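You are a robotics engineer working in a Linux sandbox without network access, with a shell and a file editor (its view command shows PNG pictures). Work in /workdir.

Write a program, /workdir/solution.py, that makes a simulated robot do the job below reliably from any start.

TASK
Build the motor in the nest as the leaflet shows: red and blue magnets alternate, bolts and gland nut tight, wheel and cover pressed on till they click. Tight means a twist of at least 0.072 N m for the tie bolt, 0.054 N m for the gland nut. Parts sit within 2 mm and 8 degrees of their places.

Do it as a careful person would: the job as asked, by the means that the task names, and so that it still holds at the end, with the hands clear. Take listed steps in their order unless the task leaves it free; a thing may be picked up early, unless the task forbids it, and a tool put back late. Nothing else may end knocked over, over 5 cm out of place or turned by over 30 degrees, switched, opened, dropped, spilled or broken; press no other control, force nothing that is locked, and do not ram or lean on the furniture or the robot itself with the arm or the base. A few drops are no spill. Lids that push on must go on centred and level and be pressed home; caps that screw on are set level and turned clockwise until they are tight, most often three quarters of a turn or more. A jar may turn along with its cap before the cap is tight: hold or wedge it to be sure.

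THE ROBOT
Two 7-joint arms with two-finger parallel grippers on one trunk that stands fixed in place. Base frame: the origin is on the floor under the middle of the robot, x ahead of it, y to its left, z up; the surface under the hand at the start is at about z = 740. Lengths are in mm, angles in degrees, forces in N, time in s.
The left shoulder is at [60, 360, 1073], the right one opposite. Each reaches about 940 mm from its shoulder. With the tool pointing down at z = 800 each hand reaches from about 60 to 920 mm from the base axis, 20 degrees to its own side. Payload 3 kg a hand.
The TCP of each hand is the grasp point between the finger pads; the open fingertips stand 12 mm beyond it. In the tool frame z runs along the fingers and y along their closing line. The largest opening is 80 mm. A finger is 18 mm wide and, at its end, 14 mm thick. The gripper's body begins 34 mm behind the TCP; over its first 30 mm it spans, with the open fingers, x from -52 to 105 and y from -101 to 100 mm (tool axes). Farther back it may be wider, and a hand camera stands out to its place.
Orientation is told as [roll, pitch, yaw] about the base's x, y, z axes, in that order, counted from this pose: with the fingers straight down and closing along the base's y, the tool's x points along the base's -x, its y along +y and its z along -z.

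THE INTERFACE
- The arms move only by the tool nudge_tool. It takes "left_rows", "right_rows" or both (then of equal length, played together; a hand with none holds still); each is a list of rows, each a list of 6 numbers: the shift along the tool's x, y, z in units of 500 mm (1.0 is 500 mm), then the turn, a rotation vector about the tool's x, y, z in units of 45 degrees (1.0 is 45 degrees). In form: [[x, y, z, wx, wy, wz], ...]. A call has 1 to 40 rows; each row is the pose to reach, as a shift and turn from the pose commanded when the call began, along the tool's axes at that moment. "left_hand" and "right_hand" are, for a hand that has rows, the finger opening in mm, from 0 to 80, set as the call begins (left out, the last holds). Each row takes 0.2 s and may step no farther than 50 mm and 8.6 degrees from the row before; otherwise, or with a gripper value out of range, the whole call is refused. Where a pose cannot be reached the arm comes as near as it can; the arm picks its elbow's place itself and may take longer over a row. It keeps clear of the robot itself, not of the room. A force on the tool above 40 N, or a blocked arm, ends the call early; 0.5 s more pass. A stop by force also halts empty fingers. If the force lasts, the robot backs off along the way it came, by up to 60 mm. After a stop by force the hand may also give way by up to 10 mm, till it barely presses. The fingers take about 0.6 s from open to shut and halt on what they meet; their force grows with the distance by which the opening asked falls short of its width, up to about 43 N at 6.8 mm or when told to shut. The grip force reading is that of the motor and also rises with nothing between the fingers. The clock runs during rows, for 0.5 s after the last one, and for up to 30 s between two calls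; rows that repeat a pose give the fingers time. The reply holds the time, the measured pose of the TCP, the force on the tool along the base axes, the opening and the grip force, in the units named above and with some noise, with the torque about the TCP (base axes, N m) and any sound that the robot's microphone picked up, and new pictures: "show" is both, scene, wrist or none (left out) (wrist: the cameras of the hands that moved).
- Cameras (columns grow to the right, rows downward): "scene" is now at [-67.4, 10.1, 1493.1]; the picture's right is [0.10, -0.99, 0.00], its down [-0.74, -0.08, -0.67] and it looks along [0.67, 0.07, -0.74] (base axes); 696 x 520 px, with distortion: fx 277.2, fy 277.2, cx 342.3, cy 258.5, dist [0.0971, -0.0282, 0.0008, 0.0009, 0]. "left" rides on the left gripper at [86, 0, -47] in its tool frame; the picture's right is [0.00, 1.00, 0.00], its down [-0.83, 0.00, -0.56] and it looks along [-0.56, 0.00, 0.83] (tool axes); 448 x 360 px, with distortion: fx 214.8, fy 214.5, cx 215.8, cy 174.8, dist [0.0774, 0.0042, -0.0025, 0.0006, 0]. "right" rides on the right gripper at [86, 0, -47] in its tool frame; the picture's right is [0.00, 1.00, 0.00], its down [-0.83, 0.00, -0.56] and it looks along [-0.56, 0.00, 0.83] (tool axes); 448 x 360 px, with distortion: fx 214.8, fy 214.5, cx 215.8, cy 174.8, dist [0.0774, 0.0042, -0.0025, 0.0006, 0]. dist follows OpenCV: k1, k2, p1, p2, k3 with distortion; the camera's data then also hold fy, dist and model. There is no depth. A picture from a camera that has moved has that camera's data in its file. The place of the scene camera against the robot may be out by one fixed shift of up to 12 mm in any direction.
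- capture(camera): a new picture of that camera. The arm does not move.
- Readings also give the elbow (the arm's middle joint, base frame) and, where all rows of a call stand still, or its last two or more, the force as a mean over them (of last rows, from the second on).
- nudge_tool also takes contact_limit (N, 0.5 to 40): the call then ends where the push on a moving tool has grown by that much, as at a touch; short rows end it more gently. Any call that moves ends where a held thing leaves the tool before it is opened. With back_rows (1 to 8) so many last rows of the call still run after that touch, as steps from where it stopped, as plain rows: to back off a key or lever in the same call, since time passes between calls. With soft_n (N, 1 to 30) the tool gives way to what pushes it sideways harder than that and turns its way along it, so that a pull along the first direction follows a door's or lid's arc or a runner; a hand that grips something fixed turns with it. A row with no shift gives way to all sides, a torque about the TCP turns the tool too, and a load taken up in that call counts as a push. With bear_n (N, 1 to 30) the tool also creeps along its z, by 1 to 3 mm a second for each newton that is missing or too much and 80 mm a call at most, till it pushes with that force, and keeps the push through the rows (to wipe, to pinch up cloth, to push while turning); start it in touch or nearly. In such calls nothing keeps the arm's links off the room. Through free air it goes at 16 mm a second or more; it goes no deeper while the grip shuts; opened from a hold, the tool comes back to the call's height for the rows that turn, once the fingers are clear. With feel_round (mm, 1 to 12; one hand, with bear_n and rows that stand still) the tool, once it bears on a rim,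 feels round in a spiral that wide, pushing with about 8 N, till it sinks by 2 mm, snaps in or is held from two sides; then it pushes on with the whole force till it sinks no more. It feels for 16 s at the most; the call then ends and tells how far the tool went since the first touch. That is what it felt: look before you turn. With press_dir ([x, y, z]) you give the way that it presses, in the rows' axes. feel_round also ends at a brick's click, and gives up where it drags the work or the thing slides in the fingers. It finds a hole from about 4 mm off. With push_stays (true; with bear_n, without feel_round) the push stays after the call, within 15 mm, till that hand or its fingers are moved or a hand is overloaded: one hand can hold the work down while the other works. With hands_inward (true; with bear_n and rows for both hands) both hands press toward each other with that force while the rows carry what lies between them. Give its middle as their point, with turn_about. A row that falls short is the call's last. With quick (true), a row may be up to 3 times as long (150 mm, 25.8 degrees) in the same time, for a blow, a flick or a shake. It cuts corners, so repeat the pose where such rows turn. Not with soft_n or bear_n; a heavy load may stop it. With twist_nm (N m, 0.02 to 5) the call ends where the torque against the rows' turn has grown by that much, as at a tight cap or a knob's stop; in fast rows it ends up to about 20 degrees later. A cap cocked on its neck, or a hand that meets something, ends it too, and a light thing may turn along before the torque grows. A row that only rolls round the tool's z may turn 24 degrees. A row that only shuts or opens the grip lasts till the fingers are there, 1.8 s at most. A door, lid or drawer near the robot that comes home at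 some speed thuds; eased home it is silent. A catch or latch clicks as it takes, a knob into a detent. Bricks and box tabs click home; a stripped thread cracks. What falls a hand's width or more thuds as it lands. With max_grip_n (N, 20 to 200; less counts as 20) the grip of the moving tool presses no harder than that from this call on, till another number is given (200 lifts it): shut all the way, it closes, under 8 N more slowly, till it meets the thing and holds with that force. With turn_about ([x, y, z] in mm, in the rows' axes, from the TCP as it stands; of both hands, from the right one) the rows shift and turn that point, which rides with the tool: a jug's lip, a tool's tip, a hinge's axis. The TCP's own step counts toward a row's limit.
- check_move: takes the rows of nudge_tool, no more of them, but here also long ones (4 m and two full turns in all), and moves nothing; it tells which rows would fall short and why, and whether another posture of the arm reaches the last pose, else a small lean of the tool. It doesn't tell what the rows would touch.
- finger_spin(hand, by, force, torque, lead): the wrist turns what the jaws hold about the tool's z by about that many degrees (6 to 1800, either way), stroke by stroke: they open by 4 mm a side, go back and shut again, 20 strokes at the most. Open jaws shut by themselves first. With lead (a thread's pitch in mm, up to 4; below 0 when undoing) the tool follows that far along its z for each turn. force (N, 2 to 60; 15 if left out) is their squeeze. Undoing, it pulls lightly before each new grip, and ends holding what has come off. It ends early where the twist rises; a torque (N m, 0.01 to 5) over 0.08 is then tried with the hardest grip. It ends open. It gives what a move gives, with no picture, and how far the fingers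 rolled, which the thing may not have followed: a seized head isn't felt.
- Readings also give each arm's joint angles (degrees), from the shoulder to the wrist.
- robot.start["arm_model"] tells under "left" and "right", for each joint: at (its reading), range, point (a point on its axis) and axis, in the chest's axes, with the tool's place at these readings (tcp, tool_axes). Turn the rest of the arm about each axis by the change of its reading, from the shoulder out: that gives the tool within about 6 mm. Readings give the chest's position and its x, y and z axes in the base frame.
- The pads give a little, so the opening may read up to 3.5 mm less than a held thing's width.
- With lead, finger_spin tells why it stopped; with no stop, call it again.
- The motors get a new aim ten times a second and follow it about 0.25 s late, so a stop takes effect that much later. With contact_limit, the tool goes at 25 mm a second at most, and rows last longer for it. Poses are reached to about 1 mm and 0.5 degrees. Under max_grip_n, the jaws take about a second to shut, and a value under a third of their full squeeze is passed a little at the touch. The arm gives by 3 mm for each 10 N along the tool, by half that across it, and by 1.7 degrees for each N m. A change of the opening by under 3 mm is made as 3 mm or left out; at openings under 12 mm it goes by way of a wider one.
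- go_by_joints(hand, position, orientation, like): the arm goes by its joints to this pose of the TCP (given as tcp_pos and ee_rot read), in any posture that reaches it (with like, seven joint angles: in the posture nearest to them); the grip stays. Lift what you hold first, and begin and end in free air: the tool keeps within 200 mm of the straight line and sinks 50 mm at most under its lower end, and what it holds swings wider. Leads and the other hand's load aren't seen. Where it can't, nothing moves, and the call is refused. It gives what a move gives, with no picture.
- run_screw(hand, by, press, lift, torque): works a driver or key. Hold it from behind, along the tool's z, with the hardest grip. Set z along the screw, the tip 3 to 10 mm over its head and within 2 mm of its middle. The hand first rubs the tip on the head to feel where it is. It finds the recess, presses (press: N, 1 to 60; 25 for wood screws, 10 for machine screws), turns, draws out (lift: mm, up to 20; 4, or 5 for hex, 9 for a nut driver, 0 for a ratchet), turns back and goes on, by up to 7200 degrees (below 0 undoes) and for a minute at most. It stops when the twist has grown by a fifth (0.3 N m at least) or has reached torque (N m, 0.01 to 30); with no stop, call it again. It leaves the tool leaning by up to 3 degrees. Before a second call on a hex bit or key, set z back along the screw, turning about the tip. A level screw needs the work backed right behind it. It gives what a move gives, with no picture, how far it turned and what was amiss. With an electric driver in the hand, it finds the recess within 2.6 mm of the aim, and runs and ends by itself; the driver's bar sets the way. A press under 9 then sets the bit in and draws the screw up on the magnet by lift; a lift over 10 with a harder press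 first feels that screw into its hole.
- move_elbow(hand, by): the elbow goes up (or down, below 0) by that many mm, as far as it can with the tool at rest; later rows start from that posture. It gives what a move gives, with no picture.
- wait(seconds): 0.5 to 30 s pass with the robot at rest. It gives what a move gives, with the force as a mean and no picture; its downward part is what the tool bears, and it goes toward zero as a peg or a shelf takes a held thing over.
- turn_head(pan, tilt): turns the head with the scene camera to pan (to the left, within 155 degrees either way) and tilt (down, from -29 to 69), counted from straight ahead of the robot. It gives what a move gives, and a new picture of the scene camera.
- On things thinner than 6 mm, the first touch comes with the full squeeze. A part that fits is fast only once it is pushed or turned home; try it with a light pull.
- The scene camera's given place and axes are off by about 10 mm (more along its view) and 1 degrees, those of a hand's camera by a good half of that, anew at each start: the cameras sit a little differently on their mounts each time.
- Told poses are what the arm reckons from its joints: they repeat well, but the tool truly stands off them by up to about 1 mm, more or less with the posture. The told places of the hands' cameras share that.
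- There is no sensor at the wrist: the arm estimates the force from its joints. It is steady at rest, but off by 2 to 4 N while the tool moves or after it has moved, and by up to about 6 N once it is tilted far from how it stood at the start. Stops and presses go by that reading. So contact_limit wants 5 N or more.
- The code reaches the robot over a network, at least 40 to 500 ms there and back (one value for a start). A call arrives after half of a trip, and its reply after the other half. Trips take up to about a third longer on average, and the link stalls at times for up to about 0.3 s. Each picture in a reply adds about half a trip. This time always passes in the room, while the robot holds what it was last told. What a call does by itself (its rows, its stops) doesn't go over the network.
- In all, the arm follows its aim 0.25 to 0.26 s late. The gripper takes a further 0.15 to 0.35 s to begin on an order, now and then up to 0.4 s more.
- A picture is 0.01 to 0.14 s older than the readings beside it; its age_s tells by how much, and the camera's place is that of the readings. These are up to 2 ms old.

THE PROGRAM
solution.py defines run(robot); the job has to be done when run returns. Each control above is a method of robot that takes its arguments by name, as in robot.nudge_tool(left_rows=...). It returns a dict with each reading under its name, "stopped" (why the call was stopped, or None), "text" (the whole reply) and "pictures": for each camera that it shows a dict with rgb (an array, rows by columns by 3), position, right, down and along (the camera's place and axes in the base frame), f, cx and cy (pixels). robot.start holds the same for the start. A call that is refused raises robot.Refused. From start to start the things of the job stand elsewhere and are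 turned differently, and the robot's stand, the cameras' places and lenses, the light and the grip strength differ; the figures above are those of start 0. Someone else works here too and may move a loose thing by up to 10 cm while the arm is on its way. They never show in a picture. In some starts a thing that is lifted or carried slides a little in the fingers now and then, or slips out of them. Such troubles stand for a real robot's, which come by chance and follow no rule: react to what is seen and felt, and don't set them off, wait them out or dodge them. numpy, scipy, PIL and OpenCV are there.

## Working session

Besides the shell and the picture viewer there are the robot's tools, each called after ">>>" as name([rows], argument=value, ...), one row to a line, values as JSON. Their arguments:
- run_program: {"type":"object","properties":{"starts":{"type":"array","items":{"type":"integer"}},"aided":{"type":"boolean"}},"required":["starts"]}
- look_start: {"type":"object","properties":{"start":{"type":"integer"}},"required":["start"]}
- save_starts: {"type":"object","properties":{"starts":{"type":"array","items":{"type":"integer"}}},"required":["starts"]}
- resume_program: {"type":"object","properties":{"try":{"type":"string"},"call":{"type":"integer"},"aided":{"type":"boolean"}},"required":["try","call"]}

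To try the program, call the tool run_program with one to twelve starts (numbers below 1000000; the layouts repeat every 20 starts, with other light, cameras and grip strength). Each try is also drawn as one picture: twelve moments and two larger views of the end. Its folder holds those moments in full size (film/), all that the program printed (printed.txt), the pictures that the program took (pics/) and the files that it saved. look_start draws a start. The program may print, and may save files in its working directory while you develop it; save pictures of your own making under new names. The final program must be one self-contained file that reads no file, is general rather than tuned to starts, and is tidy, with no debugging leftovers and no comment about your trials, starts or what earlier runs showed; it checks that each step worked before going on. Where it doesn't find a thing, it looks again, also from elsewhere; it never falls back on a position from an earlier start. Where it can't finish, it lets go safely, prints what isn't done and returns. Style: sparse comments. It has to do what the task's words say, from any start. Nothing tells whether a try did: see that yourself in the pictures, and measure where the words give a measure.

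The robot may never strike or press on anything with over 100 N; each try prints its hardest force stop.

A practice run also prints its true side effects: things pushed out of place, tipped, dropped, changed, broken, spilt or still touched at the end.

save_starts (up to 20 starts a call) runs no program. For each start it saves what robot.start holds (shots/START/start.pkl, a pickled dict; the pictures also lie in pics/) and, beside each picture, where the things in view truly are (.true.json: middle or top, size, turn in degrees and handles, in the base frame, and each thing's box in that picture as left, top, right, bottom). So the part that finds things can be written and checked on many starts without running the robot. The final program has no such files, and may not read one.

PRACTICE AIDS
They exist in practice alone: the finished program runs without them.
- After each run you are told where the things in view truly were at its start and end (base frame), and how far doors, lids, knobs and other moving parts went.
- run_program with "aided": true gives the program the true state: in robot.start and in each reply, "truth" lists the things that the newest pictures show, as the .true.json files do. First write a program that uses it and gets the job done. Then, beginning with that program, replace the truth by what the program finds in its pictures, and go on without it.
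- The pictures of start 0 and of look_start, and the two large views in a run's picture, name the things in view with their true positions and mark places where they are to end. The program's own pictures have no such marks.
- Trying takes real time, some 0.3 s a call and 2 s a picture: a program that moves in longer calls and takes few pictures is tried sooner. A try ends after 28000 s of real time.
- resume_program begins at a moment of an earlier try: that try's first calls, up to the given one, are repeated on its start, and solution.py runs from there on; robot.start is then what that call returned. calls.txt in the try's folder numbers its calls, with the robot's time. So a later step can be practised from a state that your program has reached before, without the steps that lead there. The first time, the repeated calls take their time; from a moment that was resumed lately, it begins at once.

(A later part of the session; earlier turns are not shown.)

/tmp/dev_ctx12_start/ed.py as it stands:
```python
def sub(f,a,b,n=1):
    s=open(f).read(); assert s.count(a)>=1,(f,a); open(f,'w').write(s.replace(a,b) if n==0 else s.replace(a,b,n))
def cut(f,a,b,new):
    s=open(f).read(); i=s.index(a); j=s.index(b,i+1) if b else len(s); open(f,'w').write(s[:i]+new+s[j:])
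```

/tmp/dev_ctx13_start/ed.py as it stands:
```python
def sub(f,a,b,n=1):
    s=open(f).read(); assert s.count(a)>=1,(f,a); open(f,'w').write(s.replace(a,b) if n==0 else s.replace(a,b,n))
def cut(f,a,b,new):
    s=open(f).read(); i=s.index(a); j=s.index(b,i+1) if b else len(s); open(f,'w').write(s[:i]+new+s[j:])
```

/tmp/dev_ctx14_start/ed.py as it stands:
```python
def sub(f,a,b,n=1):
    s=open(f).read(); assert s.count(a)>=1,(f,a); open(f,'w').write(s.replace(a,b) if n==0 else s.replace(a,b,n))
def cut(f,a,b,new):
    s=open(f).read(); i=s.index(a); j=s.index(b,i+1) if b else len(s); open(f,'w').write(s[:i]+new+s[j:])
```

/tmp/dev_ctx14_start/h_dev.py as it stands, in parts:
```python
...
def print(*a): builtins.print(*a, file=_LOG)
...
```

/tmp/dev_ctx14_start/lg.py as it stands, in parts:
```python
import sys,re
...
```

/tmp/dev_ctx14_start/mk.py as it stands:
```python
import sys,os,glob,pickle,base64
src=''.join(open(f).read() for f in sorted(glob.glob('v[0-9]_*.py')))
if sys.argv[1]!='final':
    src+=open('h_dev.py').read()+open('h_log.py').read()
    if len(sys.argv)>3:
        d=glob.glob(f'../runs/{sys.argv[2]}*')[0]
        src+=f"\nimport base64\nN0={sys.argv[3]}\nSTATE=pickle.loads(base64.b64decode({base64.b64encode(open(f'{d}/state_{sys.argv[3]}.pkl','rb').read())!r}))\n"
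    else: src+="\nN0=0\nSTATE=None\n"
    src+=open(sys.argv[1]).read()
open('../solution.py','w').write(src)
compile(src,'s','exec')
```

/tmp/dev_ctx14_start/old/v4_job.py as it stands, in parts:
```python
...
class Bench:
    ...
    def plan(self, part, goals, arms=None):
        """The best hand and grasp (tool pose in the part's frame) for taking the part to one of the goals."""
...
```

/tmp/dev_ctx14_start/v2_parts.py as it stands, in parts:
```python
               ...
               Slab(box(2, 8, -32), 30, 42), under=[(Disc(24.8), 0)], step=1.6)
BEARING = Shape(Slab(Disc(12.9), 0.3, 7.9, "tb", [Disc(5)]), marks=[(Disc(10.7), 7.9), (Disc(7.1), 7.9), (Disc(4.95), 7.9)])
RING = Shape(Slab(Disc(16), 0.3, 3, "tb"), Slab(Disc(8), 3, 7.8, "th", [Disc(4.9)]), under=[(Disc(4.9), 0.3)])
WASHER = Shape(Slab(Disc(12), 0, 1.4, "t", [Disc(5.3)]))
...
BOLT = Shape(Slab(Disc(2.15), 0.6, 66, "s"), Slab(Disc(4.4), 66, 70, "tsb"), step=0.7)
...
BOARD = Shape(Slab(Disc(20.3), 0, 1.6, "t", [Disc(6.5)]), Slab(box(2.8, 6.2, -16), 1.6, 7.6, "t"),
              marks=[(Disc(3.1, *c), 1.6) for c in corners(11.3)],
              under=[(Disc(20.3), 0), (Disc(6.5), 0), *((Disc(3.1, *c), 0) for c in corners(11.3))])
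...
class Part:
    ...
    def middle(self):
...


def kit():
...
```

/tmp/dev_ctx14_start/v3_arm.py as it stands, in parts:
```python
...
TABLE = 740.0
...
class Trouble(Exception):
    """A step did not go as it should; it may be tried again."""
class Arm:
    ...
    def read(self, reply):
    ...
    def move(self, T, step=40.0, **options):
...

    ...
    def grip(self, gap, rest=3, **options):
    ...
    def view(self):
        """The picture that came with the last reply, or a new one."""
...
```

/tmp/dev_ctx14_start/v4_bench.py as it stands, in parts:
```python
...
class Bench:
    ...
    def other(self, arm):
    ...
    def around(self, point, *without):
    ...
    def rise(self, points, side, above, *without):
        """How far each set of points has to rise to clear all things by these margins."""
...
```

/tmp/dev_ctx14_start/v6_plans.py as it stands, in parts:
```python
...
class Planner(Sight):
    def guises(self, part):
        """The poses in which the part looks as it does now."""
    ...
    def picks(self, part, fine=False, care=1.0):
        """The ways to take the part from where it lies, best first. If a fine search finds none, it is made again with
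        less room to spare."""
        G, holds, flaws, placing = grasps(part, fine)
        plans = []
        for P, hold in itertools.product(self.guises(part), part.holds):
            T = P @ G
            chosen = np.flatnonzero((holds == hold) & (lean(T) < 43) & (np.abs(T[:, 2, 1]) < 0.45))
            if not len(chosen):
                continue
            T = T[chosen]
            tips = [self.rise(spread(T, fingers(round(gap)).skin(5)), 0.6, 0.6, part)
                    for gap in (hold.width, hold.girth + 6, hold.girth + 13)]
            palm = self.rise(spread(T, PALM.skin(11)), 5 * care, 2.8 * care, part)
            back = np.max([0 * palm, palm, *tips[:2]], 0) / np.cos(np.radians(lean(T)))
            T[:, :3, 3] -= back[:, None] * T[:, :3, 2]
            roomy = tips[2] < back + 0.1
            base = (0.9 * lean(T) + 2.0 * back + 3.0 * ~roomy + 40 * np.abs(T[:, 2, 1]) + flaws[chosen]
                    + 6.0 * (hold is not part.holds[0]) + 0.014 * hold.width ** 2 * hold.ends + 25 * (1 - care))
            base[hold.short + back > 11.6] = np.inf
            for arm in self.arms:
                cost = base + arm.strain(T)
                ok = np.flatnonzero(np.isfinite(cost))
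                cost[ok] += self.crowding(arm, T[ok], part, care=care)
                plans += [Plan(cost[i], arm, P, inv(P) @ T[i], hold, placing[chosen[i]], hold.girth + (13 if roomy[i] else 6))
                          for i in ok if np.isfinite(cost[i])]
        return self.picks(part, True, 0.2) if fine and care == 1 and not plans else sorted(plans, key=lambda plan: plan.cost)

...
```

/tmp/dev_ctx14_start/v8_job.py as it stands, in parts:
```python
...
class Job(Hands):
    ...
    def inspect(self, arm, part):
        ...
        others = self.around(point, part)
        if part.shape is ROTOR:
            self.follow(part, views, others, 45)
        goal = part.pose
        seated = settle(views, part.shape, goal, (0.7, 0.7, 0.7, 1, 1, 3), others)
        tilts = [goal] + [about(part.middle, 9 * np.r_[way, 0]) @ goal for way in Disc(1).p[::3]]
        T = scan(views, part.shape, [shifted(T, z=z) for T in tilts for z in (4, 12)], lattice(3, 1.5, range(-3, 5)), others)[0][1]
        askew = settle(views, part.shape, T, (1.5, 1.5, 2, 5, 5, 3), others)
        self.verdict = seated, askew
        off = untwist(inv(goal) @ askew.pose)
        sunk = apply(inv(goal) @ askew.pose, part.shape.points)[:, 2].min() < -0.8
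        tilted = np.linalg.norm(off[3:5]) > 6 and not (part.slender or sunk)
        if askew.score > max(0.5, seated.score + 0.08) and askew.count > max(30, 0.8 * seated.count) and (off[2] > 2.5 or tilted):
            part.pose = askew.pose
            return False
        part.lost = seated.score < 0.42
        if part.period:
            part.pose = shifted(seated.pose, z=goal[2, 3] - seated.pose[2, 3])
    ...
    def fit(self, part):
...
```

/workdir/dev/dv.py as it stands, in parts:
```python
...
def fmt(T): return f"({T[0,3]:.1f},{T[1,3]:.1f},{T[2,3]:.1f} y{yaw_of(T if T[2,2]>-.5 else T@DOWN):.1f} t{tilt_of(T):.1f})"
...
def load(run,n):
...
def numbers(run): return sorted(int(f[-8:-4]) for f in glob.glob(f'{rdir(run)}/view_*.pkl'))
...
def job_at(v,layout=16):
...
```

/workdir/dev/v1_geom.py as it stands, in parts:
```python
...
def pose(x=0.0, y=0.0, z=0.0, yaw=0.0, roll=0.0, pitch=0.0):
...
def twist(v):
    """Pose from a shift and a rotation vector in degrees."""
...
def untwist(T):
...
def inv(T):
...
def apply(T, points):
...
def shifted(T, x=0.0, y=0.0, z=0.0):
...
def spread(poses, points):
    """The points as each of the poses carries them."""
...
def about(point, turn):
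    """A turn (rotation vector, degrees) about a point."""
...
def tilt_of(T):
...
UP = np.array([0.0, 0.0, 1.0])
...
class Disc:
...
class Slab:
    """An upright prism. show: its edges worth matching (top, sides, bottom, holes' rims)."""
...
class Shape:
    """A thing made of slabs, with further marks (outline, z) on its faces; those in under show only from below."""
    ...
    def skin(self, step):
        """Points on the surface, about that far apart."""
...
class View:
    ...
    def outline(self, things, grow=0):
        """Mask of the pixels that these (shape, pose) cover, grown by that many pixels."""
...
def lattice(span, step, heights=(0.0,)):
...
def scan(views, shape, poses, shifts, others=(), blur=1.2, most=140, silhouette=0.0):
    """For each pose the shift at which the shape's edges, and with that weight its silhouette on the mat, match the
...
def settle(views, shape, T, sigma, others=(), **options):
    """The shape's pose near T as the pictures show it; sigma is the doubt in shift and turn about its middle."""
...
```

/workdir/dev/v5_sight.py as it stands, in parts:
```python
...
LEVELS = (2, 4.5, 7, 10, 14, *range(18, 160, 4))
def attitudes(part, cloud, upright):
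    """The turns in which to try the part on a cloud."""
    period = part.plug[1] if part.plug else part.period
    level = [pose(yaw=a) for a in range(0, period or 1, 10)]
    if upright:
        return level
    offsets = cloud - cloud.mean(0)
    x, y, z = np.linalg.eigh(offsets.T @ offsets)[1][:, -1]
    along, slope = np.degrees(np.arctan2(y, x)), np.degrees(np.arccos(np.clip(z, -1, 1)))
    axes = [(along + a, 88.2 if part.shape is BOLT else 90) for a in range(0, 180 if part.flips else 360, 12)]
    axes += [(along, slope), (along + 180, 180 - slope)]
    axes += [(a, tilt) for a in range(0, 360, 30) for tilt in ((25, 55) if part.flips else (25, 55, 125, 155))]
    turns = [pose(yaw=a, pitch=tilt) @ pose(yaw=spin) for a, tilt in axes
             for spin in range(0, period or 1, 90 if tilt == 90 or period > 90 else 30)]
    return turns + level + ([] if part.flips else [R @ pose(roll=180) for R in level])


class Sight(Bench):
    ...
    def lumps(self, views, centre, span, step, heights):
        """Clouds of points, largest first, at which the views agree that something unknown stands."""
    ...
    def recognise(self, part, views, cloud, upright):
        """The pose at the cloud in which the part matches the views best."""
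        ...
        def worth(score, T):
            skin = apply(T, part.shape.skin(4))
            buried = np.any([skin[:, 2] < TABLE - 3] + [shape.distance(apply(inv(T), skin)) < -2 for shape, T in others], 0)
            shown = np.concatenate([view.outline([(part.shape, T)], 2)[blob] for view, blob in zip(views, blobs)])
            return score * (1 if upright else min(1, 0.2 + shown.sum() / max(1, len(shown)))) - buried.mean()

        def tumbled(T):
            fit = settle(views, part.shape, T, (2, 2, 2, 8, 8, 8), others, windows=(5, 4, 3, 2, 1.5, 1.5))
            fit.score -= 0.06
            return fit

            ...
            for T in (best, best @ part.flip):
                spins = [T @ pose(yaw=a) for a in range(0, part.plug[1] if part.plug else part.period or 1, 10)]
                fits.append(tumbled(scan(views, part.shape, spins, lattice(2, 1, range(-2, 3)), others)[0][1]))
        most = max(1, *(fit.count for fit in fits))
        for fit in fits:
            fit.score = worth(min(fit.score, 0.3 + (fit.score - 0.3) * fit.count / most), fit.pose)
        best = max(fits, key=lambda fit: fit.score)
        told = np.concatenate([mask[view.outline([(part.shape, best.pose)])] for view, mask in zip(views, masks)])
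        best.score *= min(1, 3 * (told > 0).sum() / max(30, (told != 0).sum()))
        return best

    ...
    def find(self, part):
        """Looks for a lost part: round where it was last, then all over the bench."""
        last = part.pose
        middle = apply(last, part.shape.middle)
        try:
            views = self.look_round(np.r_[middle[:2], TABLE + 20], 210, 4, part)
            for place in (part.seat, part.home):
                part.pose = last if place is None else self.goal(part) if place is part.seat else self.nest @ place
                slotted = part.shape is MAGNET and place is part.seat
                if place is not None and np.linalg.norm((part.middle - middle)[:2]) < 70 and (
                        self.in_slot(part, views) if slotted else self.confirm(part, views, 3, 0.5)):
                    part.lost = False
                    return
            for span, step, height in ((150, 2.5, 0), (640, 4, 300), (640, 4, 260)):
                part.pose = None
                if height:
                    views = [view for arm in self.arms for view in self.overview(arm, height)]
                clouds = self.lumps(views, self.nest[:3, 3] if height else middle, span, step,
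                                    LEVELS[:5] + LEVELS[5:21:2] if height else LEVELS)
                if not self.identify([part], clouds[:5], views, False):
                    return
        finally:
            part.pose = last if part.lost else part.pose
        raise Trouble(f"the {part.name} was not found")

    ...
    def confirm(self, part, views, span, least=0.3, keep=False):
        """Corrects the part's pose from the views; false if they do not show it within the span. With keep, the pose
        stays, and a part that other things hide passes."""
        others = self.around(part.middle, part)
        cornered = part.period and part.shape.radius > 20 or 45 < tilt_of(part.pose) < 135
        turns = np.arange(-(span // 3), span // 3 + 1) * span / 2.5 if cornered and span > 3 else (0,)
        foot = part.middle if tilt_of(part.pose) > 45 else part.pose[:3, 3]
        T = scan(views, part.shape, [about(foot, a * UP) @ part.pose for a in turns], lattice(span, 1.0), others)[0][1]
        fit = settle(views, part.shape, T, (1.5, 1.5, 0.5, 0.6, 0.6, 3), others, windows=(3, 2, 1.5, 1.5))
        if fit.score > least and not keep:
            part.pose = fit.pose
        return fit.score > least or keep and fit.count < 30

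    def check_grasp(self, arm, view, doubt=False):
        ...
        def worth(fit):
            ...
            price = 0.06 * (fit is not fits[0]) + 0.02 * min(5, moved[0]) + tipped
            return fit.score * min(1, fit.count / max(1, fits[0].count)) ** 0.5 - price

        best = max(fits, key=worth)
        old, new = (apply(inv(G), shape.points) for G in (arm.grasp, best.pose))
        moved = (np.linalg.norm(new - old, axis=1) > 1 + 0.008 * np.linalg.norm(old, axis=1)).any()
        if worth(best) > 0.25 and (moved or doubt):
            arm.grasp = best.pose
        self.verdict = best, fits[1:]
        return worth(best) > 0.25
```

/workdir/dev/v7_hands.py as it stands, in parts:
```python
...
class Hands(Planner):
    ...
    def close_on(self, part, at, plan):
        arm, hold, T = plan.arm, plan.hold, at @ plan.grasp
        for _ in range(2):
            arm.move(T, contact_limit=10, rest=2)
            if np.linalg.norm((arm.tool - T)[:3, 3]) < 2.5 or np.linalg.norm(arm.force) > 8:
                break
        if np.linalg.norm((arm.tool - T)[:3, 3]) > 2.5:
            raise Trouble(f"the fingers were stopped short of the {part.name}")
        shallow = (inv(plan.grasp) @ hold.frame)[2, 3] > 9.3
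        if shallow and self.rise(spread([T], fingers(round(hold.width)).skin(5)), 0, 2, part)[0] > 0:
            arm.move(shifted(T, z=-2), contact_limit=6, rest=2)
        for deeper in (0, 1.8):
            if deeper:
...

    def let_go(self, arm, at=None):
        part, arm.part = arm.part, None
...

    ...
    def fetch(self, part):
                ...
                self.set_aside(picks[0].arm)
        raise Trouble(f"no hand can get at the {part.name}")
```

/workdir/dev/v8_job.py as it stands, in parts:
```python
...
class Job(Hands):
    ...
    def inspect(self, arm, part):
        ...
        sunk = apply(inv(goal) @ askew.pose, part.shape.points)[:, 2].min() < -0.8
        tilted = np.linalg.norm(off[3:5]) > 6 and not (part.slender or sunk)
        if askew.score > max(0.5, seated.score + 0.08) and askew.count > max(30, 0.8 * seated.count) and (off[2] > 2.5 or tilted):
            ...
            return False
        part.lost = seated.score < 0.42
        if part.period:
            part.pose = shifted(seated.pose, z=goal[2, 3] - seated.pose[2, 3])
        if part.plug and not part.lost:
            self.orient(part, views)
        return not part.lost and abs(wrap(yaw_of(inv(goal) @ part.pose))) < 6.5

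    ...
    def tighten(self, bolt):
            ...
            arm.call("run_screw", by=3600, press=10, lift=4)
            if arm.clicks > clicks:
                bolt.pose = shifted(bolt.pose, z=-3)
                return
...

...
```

View /tmp/a.png

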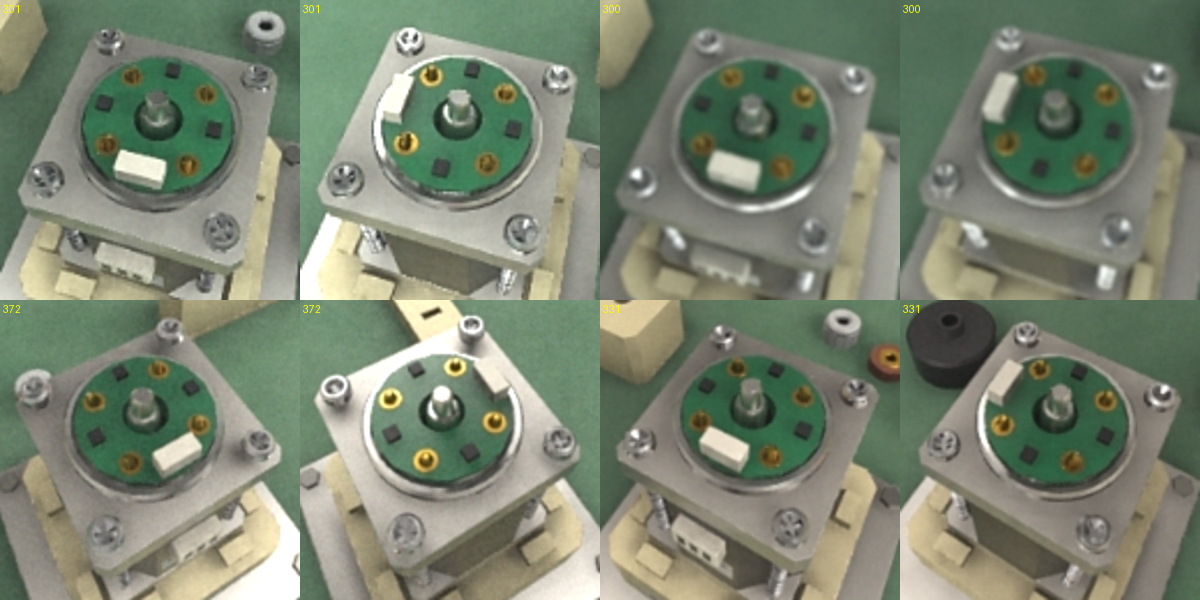

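```bash
cd /workdir/dev; cat > /tmp/e.py <<'E'
exec(open('/workdir/dev/ed.py').read())
cut('v7_hands.py','''        shallow = (inv(plan.grasp)''','''    def let_go''','''        shallow = (inv(plan.grasp) @ hold.frame)[2, 3] > 10.5
        for deeper in (0, 0.5 if shallow else 1.8):
            if deeper:
                arm.move(arm.target @ pose(z=deeper), rest=2)
            off = untwist(inv(T) @ arm.tool)
            stopped = arm.grip(0, rest=4) and arm.move(shifted(arm.target, z=0.5), gap=0, rest=4)
            gap = arm.gap
            if not stopped and max(1.0, hold.width - 4) < gap < hold.width + 2.5:
                arm.part, arm.hold, part.pose = part, hold, None
                arm.grasp = arm.taken = plan.grasp @ twist(off * (1, 0, 1, 0, 1, 0))
                return
            arm.grip(hold.girth + 8)
            if not (hold.width < gap < hold.girth + 1 or shallow and gap < 1):
                break
        raise Trouble(f"the {part.name} was not gripped well")

''')
sub('v7_hands.py','''        raise Trouble(f"no hand can get at''','''        part.lost = part.pose is not None
        raise Trouble(f"no hand can get at''')
sub('v6_plans.py','''        plans = []
        for P, hold in itertools.product(self.guises(part), part.holds):
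            T = P @ G
''','''        plans, sunk = [], self.rise(spread([part.pose], part.shape.skin(4)), -2, 0, part)[0]
        for P, hold in itertools.product(self.guises(part), part.holds):
            P = shifted(P, z=sunk if abs(sunk) < 1.2 else 0)
            T = P @ G
''')
sub('v6_plans.py','''base[hold.short + back > 11.6] = np.inf''','''base[hold.short + back > 12.1 - 0.5 * care] = np.inf''')
sub('v5_sight.py','''            fit.score -= 0.06
''','''            fit.score -= 0.16 if part.shape is WASHER else 0.06
''')
sub('v5_sight.py','''        best.score *= min(1, 3 * (told > 0).sum() / max(30, (told != 0).sum()))
''','''        best.score *= min(1, 3 * (told > 0).sum() / max(30, (told != 0).sum()), 1 if upright else len(cloud) / 25)
''')
sub('v5_sight.py','''    axes += [(a, tilt) for a in range(0, 360, 30) for tilt in ((25, 55) if part.flips else (25, 55, 125, 155))]
''','''    tilts = (20, 45, 68) if part.slender else (25, 55)
    axes += [(a, tilt) for a in range(0, 360, 30) for tilt in tilts + tuple(180 - t for t in tilts if not part.flips)]
''')
sub('v5_sight.py','''            for span, step, height in ((150, 2.5, 0)''','''            for other in self.parts.values():
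                loose = other.home is None and other.pose is not None and not (other.fitted or other.lost)
                if loose and np.linalg.norm((other.middle - middle)[:2]) < 130 and not self.confirm(other, views, 7, keep=True):
                    other.lost = True
                    self.find(other)
            for span, step, height in ((150, 2.5, 0)''')
sub('v5_sight.py','''        cornered = part.period and part.shape.radius > 20 or 45 < tilt_of(part.pose) < 135
''','''        lying = 45 < tilt_of(part.pose) < 135
        cornered = lying or part.period and part.shape.radius > 20
''')
sub('v5_sight.py','''        T = scan(views, part.shape, [about(foot, a * UP) @ part.pose for a in turns], lattice(span, 1.0), others)[0][1]
''','''        poses = [about(foot, a * UP) @ part.pose for a in turns]
        T = scan(views, part.shape, poses, lattice(span, 1.0), others, silhouette=4 * (lying and part.shape is BOLT))[0][1]
''')
sub('v2_parts.py','''RING = Shape(''','''INNER_RACE = Shape(Slab(Disc(12.9), 0.3, 7.9), marks=[(Disc(7.1), 7.9)])
RING = Shape(''')
sub('v8_job.py','''not (part.slender or sunk)''','''not (part.slender or sunk or part.press)''')
sub('v8_job.py','''        part.lost = seated.score < 0.42
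''','''        part.lost = seated.score < 0.42
        if part.shape is WASHER:
            bearing = self.parts["rear bearing"]
            part.lost |= settle(views, INNER_RACE, bearing.pose, (0.5,) * 6, self.around(point, part, bearing), windows=(2, 1.5)).score > 0.38
''')
sub('v8_job.py','''            if arm.clicks > clicks:
                bolt.pose''','''            if arm.clicks > clicks and arm.load[2, 3] < head[2] - 4.4:
                bolt.pose''')
E
python3 /tmp/e.py; python3 lg.py ../runs/038_start367/log.txt '== click_on cover' | cut -c1-140 | head -40
```

```text
== click_on cover t=1695
 confirm v503 True 0.64 [-0.38 0.24 0.25 0.1 0.01 0. ] (25.9,-171.7,0.4 y-0.0 t0.1) TRUE[27, -171, 16] z0..32 y158 t0
 confirm v504 True 0.5 [-0.42 0.3 -0. 0.15 0.53 0.01] (26.4,-172.4,0.4 y-0.0 t0.6) TRUE[27, -171, 16] z0..32 y158 t0
 confirm v504 True 0.51 [-0.02 -0.3 0.48 0.24 0.02 -0. ] (25.9,-172.0,0.8 y-0.0 t0.3) TRUE[27, -171, 16] z0..32 y158 t0
 gripped right (1.0,0.0,19.2 y0.0 t179.9) lean 0 cost 5 gap 52.6 j [ 23. 35. -4. 121. 5. 24. 16.]
 [508 ] row 6 (right): the held thing left the tool
the cover slipped out of the right hand
 recognise v514 4166 0.58 (26.1,-171.7,23.1 y178.7 t179.6) TRUE[27, -171, 16] z0..33 y170 t0
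 FOUND cover (26.1,-171.7,23.1 y178.7 t179.6) TRUE[27, -171, 16] z0..33 y170 t0
 confirm v517 True 0.47 [ 0.24 -0.35 -0.3 -0.13 -0.09 0.02] (26.4,-172.1,22.8 y178.7 t179.7) TRUE[27, -171, 16] z0..33 y170 t0
 confirm v518 True 0.33 [-0.44 0.21 0.26 0.13 0.07 -0.02] (25.9,-171.9,23.1 y178.7 t179.6) TRUE[27, -171, 16] z0..33 y170 t0
 confirm v518 True 0.37 [ 0.03 0.04 -0.12 0.05 -0.19 0. ] (26.3,-172.0,22.7 y178.7 t179.9) TRUE[27, -171, 16] z0..33 y170 t0
 gripped right (0.0,0.0,9.9 y-170.0 t0.1) lean 0 cost 15 gap 53.0 j [ 36. 37. -15. 120. 22. 25. 15.]
 held v525 0.48 [ 1.22 0.28 1.45 -0.52 -2.42 -0. ] leans 90.0 90.0 (-168.6,-6.8,129.3 y-101.3 t92.3) TRUE[-168, 0, 129] z102..156 y-2 t90
 gripped left (0.2,0.4,18.0 y60.0 t179.8) lean 92 cost 29 gap 52.6 j [ 46. 30. -22. 144. 117. 99. -118.]
 HANDED (-169.0,-6.7,129.3 y-101.8 t92.2)
 in hand v537 0.29 0.35 [ 0.08 0.29 0.24 -0.64 0.28 0.01] load (0.8,-0.1,140.2 y-90.3 t0.9) TRUE[2, 1, 146] z128..164 y99 t177
 [539 ] row 1 (left): touch
 [540 ] row 1 (left): touch
 [541 ] row 1 (left): touch
 lowered to 29.2 (0.4,0.2,139.2 y-90.3 t1.0) 
 [544 ] the left went: [-0.8, 1.1, 0.0]
 MISSED [ 0.4 2.3 32. ]
 in hand v547 0.36 0.4 [-0.03 0.23 0.31 -0.39 -0.37 0.01] load (0.9,0.7,138.5 y-90.3 t1.6) TRUE[1, 1, 146] z129..163 y98 t178
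 [549 ] row 1 (left): touch
 [550 ] row 1 (left): touch
 [551 ] row 1 (left): touch
 lowered to 28.5 (-0.9,0.5,138.5 y-90.3 t1.1) 
 [554 ] the left went: [-1.1, 0.9, 0.0]
 MISSED [-0.3 2.9 31.8]
 in hand v557 0.37 0.37 [-0.03 0.04 -0.05 -0.15 -0.18 0. ] load (0.4,1.9,138.3 y-90.1 t1.1) TRUE[0, 2, 146] z129..162 y98 t180
 [559 ] row 1 (left): touch
 [560 ] row 1 (left): touch
 [561 ] row 1 (left): touch
 lowered to 28.5 (1.1,-0.8,138.5 y-90.1 t1.1) 
 [564 ] the left went: [1.7, 1.1, 0.0]
 MISSED [ 2.3 0.5 31.2]
 in hand v567 0.35 0.38 [ 0.02 -0. -0.09 0.07 -0.27 0. ] load (-0.0,-0.2,138.5 y-90.2 t0.8) TRUE[0, 1, 146] z129..163 y97 t179
 [569 ] row 1 (left): touch
 [570 ] row 1 (left): touch
```

```bash
cd /workdir/dev; cat > /tmp/f.py <<'E'
exec(open('/workdir/dev/dv.py').read())
import re,sys
K=kit(); n=0
for d in sorted(glob.glob('/workdir/runs/'+sys.argv[1])):
    run=os.path.basename(d)
    for l in open(d+'/log.txt'):
        m=re.search(r'FOUND (.*?) \((.*?),(.*?),(.*?) y(.*?) t(.*?)\)(?: TRUE\[(-?\d+), (-?\d+), (-?\d+)\] z.* t(\d+))?',l)
        if not m: continue
        n+=1; p=K[m.group(1)]
        if m.group(7) is None: print(run[:3],run[-3:],l.strip()[:110]); continue
        t,tt=float(m.group(6)),float(m.group(10)); dt=min(abs(t-tt),abs(180-t-tt) if p.flips else 999)
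        z=float(m.group(4))+p.shape.middle[2]*np.cos(np.radians(t))
        if dt>8 or abs(z-float(m.group(9)))>4: print(run[:3],run[-3:],l.strip()[:110])
print(n)
E
python3 /tmp/f.py '03[3-8]_*'
```

```text
Traceback (most recent call last):
  File "/tmp/f.py", line 3, in <module>
    K=kit(); n=0
  File "v2_parts.py", line 106, in kit
    bearing("front bearing", 44, 7, 6.2, 9, 211, None),
    ~~~~~~~^^^^^^^^^^^^^^^^^^^^^^^^^^^^^^^^^^^^^^^^^^^
  File "v2_parts.py", line 101, in bearing
    return Part(name, BEARING, pose(z=z), entry, loose, [top(25.6, 5.5, short)], 0, True, pose(80, y, 17), onto,
                      ^^^^^^^
NameError: name 'BEARING' is not defined
```

```bash
cd /workdir/dev; python3 - <<'E'
exec(open('/workdir/dev/ed.py').read())
sub('v2_parts.py','''BEAINNER_RACE = Shape(Slab(Disc(12.9), 0.3, 7.9), marks=[(Disc(7.1), 7.9)])
RING = Shape(''','''BEARING = Shape(''')
sub('v2_parts.py','''\nRING = Shape(''','''\nINNER_RACE = Shape(Slab(Disc(12.9), 0.3, 7.9), marks=[(Disc(7.1), 7.9)])\nRING = Shape(''')
E
grep -n "BEARING =\|RACE =\|^RING" v2_parts.py | cut -c1-80; python3 /tmp/f.py '03[3-8]_*'
```

```text
28:BEARING = Shape(Slab(Disc(12.9), 0.3, 7.9, "tb", [Disc(5)]), marks=[(Disc(10.
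29:INNER_RACE = Shape(Slab(Disc(12.9), 0.3, 7.9), marks=[(Disc(7.1), 7.9)])
30:RING = Shape(Slab(Disc(16), 0.3, 3, "tb"), Slab(Disc(8), 3, 7.8, "th", [Disc(
036 323 FOUND flange (138.9,76.3,0.7 y-2.4 t0.1) TRUE[139, 76, 7] z0..14 y-92 t180
036 323 FOUND flange (-0.0,-0.5,40.4 y-0.1 t0.1) TRUE[0, 0, 47] z40..54 y-90 t180
036 329 FOUND washer (-45.2,10.7,17.6 y0.1 t90.0)
036 331 FOUND driver (99.7,-307.7,5.2 y-3.0 t1.0)
036 334 FOUND bolt 3 (83.4,-236.4,5.9 y133.8 t88.2) TRUE[59, -210, 3] z-4..11 y42 t88
036 334 FOUND hall board (-21.5,-170.7,12.8 y92.4 t154.2) TRUE[-21, -171, 13] z-1..28 y-95 t29
036 336 FOUND hall board (-20.9,-175.4,13.0 y92.4 t156.9) TRUE[-20, -176, 13] z0..26 y-91 t28
036 338 FOUND balance ring (47.4,197.6,8.9 y179.9 t163.6) TRUE[47, 198, 9] z-1..18 y-101 t18
036 338 FOUND driver (99.5,-307.8,5.2 y-0.1 t1.0)
036 339 FOUND driver (98.0,-237.8,27.3 y-146.6 t90.2)
037 343 FOUND driver (118.2,-235.6,30.8 y-17.6 t88.3) TRUE[-18, -185, 34] z-2..70 y70 t78
037 343 FOUND driver (-54.8,-75.1,21.1 y1.5 t89.6)
037 351 FOUND driver (103.5,-5.1,29.4 y25.4 t90.6)
038 360 FOUND driver (99.7,-307.9,5.4 y-0.7 t0.9) TRUE[97, -309, 159] z91..226 y-90 t1
038 362 FOUND shield (-169.5,19.7,8.6 y30.0 t0.3) TRUE[-169, 19, 12] z0..23 y120 t180
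038 362 FOUND shield (-168.8,0.3,8.5 y29.9 t0.0) TRUE[-168, 0, 12] z0..23 y120 t180
038 365 FOUND washer (45.3,257.5,0.6 y-0.0 t5.6)
038 367 FOUND driver (99.8,-307.5,5.0 y0.7 t0.7)
038 367 FOUND cover (26.1,-171.7,23.1 y178.7 t179.6) TRUE[27, -171, 16] z0..33 y170 t0
038 372 FOUND driver (118.7,-231.3,3.5 y-1.5 t77.0) TRUE[-33, -226, 37] z1..73 y180 t77
038 375 FOUND washer (-47.2,-16.1,17.0 y0.7 t96.2)
182
```

```bash
cd /workdir/dev; cat > /tmp/e.py <<'E'
exec(open('/workdir/dev/ed.py').read())
sub('v5_sight.py','''            shown = np.concatenate([view.outline([(part.shape, T)], 2)[blob] for view, blob in zip(views, blobs)])
            return score * (1 if upright else min(1, 0.2 + shown.sum() / max(1, len(shown)))) - buried.mean()
''','''            shown = np.concatenate([view.outline([(part.shape, T)], 2)[blob] for view, blob in zip(views, blobs)])
            unsupported = max(TABLE - skin[:, 2].min(), -self.rise(skin[None], 3, 0, part)[0])
            return (score * (1 if upright else min(1, 0.2 + shown.sum() / max(1, len(shown))))
                    - buried.mean() - np.clip(0.06 * (unsupported - 2.5), 0, 0.3))
''')
E
python3 /tmp/e.py; cat > /tmp/r.py <<'E'
exec(open('/workdir/dev/dv.py').read())
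import re,sys
K=kit(); cases=[]
for d in sorted(glob.glob('/workdir/runs/'+sys.argv[1])):
    run=os.path.basename(d); rec=[]
    for l in open(d+'/log.txt'):
        m=re.search(r'recognise v(\d+) (\d+) ([\d.]+) \((.*?),(.*?),(.*?) y(.*?) t(.*?)\)(?: TRUE\[(-?\d+), (-?\d+), (-?\d+)\] z.* t(\d+))?',l)
        if m: rec.append(m)
        f=re.search(r'FOUND (.*?) \(',l)
        if f:
            cases+=[(run,f.group(1),m) for m in rec[:1] if m.group(9)]; rec=[]
cases=[c for c in cases if re.search(sys.argv[2],c[0]+' '+c[1])]
part_i,parts_n=(int(sys.argv[3]),int(sys.argv[4])) if len(sys.argv)>3 else (0,1)
for run,name,m in cases[part_i::parts_n]:
    n=int(m.group(1)); vs=[load(run,k) for k in [x for x in numbers(run) if x>=n][:3]]
    job=job_at(vs[0],0); p=job.parts[name]; p.pose=None; true=np.array([float(m.group(k)) for k in (9,10,11)]); c=apply(job.nest,true)
    clouds=job.lumps(vs,c,90,2.5,LEVELS)
    if not clouds: print(run[-3:],name,'no cloud'); continue
    cloud=max(clouds,key=lambda near: np.exp(-np.linalg.norm(near-c,axis=1)/15).sum()); t0=time.time()
    f=job.recognise(p,vs,cloud,False); P=inv(job.nest)@f.pose; t,tt=tilt_of(P),float(m.group(12))
    dt=min(abs(t-tt),abs(180-t-tt) if p.flips or p.shape is BOARD else 999); e=np.linalg.norm(apply(P,p.shape.middle)-true)
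    print('BAD' if dt>8 or e>(45 if name=='driver' else 6) or f.score<.28 else 'ok ',run[:3],run[-3:],n,name,len(cloud),f'{f.score:.2f} (was {m.group(3)} t{m.group(8)})',fmt(P),'true',true,tt,f'{time.time()-t0:.0f}s',flush=True)
E
export OMP_NUM_THREADS=1; R='367 cover|362 shield|323 flange|338 balance|361 rotor|365 washer'; (python3 /tmp/r.py '03[3-8]_*' "$R" 0 2 & python3 /tmp/r.py '03[3-8]_*' "$R" 1 2; wait)
```

```text
ok  036 323 73 flange 5492 0.78 (was 0.78 t0.3) (124.2,56.7,0.3 y6.2 t0.3) true [124.  57.   7.] 0.0 4s
ok  036 323 87 flange 6609 0.77 (was 0.49 t0.1) (138.9,76.4,14.1 y177.6 t180.0) true [139.  76.   7.] 180.0 5s
ok  036 338 232 balance ring 893 0.73 (was 0.6 t163.6) (48.4,197.6,5.6 y151.5 t16.6) true [ 47. 198.   9.] 18.0 2s
ok  036 323 116 flange 5045 0.71 (was 0.45 t0.1) (0.0,-0.5,53.7 y179.9 t179.8) true [ 0.  0. 47.] 180.0 9s
ok  038 361 112 rotor 2100 0.42 (was 0.25 t89.4) (2.7,133.8,4.2 y-12.4 t66.1) true [ 6. 81. 27.] 66.0 7s
ok  036 338 249 balance ring 851 0.81 (was 0.81 t0.1) (-40.4,160.7,-0.1 y-0.1 t0.1) true [-40. 161.   4.] 0.0 1s
ok  038 362 399 shield 6858 0.62 (was 0.67 t0.0) (-168.8,0.3,20.7 y-150.1 t179.9) true [-168.    0.   12.] 180.0 5s
ok  038 362 310 shield 6919 0.63 (was 0.66 t0.3) (-169.6,19.8,20.9 y-150.0 t179.8) true [-169.   19.   12.] 180.0 5s
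ok  038 365 360 washer 190 0.72 (was 0.72 t0.1) (31.1,281.2,-0.1 y-0.0 t0.1) true [ 31. 281.   1.] 180.0 1s
ok  038 365 294 washer 198 0.72 (was 0.72 t0.1) (44.3,256.0,-0.0 y-0.0 t0.1) true [ 44. 256.   1.] 180.0 1s
ok  038 367 608 cover 4917 0.50 (was 0.5 t179.8) (-140.7,101.1,32.2 y180.0 t179.8) true [-140.  101.   16.] 180.0 2s
ok  038 367 514 cover 4158 0.53 (was 0.58 t179.6) (26.0,-171.6,0.3 y-0.1 t0.1) true [  27. -171.   16.] 0.0 2s
ok  038 367 633 cover 4923 0.49 (was 0.49 t179.9) (-161.4,66.4,32.1 y180.0 t179.9) true [-160.   67.   16.] 180.0 2s
```

```bash
cd /workdir/dev; python3 - <<'E'
exec(open('/workdir/dev/ed.py').read())
sub('v5_sight.py','        self.verdict = best, fits[1:]\n','')
sub('v8_job.py','        self.verdict = seated, askew\n','')
sub('mk.py',"    src+=open('h_dev.py')","""    for a,b in (("        return worth(best) > 0.25\\n","        self.verdict = best, fits[1:]\\n"),("        off = untwist(inv(goal) @ askew.pose)\\n","        self.verdict = seated, askew\\n")):
        assert src.count(a)==1; src=src.replace(a,b+a)
    src+=open('h_dev.py')""")
E
python3 mk.py final; head -40 ../solution.py; awk 'length>132' ../solution.py | cut -c1-60 | wc -l; awk '{print length}' ../solution.py | sort -n | tail -3; python3 - <<'E'
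import ast,re,collections
s=open('/workdir/solution.py').read(); t=ast.parse(s)
names=collections.Counter(re.findall(r'[A-Za-z_]\w*',s))
for n in ast.walk(t):
    if isinstance(n,(ast.FunctionDef,ast.ClassDef)) and names[n.name]<2: print('unused',n.name)
    if isinstance(n,ast.Name) and isinstance(n.ctx,ast.Store) and names[n.id]<2: print('unused var',n.id)
    if isinstance(n,ast.Attribute) and isinstance(n.ctx,ast.Store) and names[n.attr]<2: print('unused attr',n.attr)
    if isinstance(n,(ast.Import,ast.ImportFrom)):
        for a in n.names:
            if names[a.asname or a.name]<2: print('unused import',a.name)
E
export OMP_NUM_THREADS=1; nohup python3 /tmp/r.py '03[3-8]_*' . > /tmp/r_all.txt 2>&1 &
```

```text
"""Builds the brushless motor in its nest, following the leaflet's steps."""
import functools
import itertools

import cv2
import numpy as np
from scipy import ndimage
from scipy.optimize import least_squares, linear_sum_assignment
from scipy.spatial.transform import Rotation


# ---------------------------------------------------------------- poses

def pose(x=0.0, y=0.0, z=0.0, yaw=0.0, roll=0.0, pitch=0.0):
    T = np.eye(4)
    T[:3, :3] = Rotation.from_euler("xyz", [roll, pitch, yaw], degrees=True).as_matrix()
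    T[:3, 3] = x, y, z
    return T


def twist(v):
    """Pose from a shift and a rotation vector in degrees."""
    T = np.eye(4)
    T[:3, :3] = Rotation.from_rotvec(v[3:6], degrees=True).as_matrix()
    T[:3, 3] = v[:3]
    return T


def untwist(T):
    return np.r_[T[:3, 3], Rotation.from_matrix(T[:3, :3]).as_rotvec(degrees=True)]


def inv(T):
    out = np.eye(4)
    out[:3, :3] = T[:3, :3].T
    out[:3, 3] = -T[:3, :3].T @ T[:3, 3]
    return out


def apply(T, points):
9
137
141
142
unused run
```

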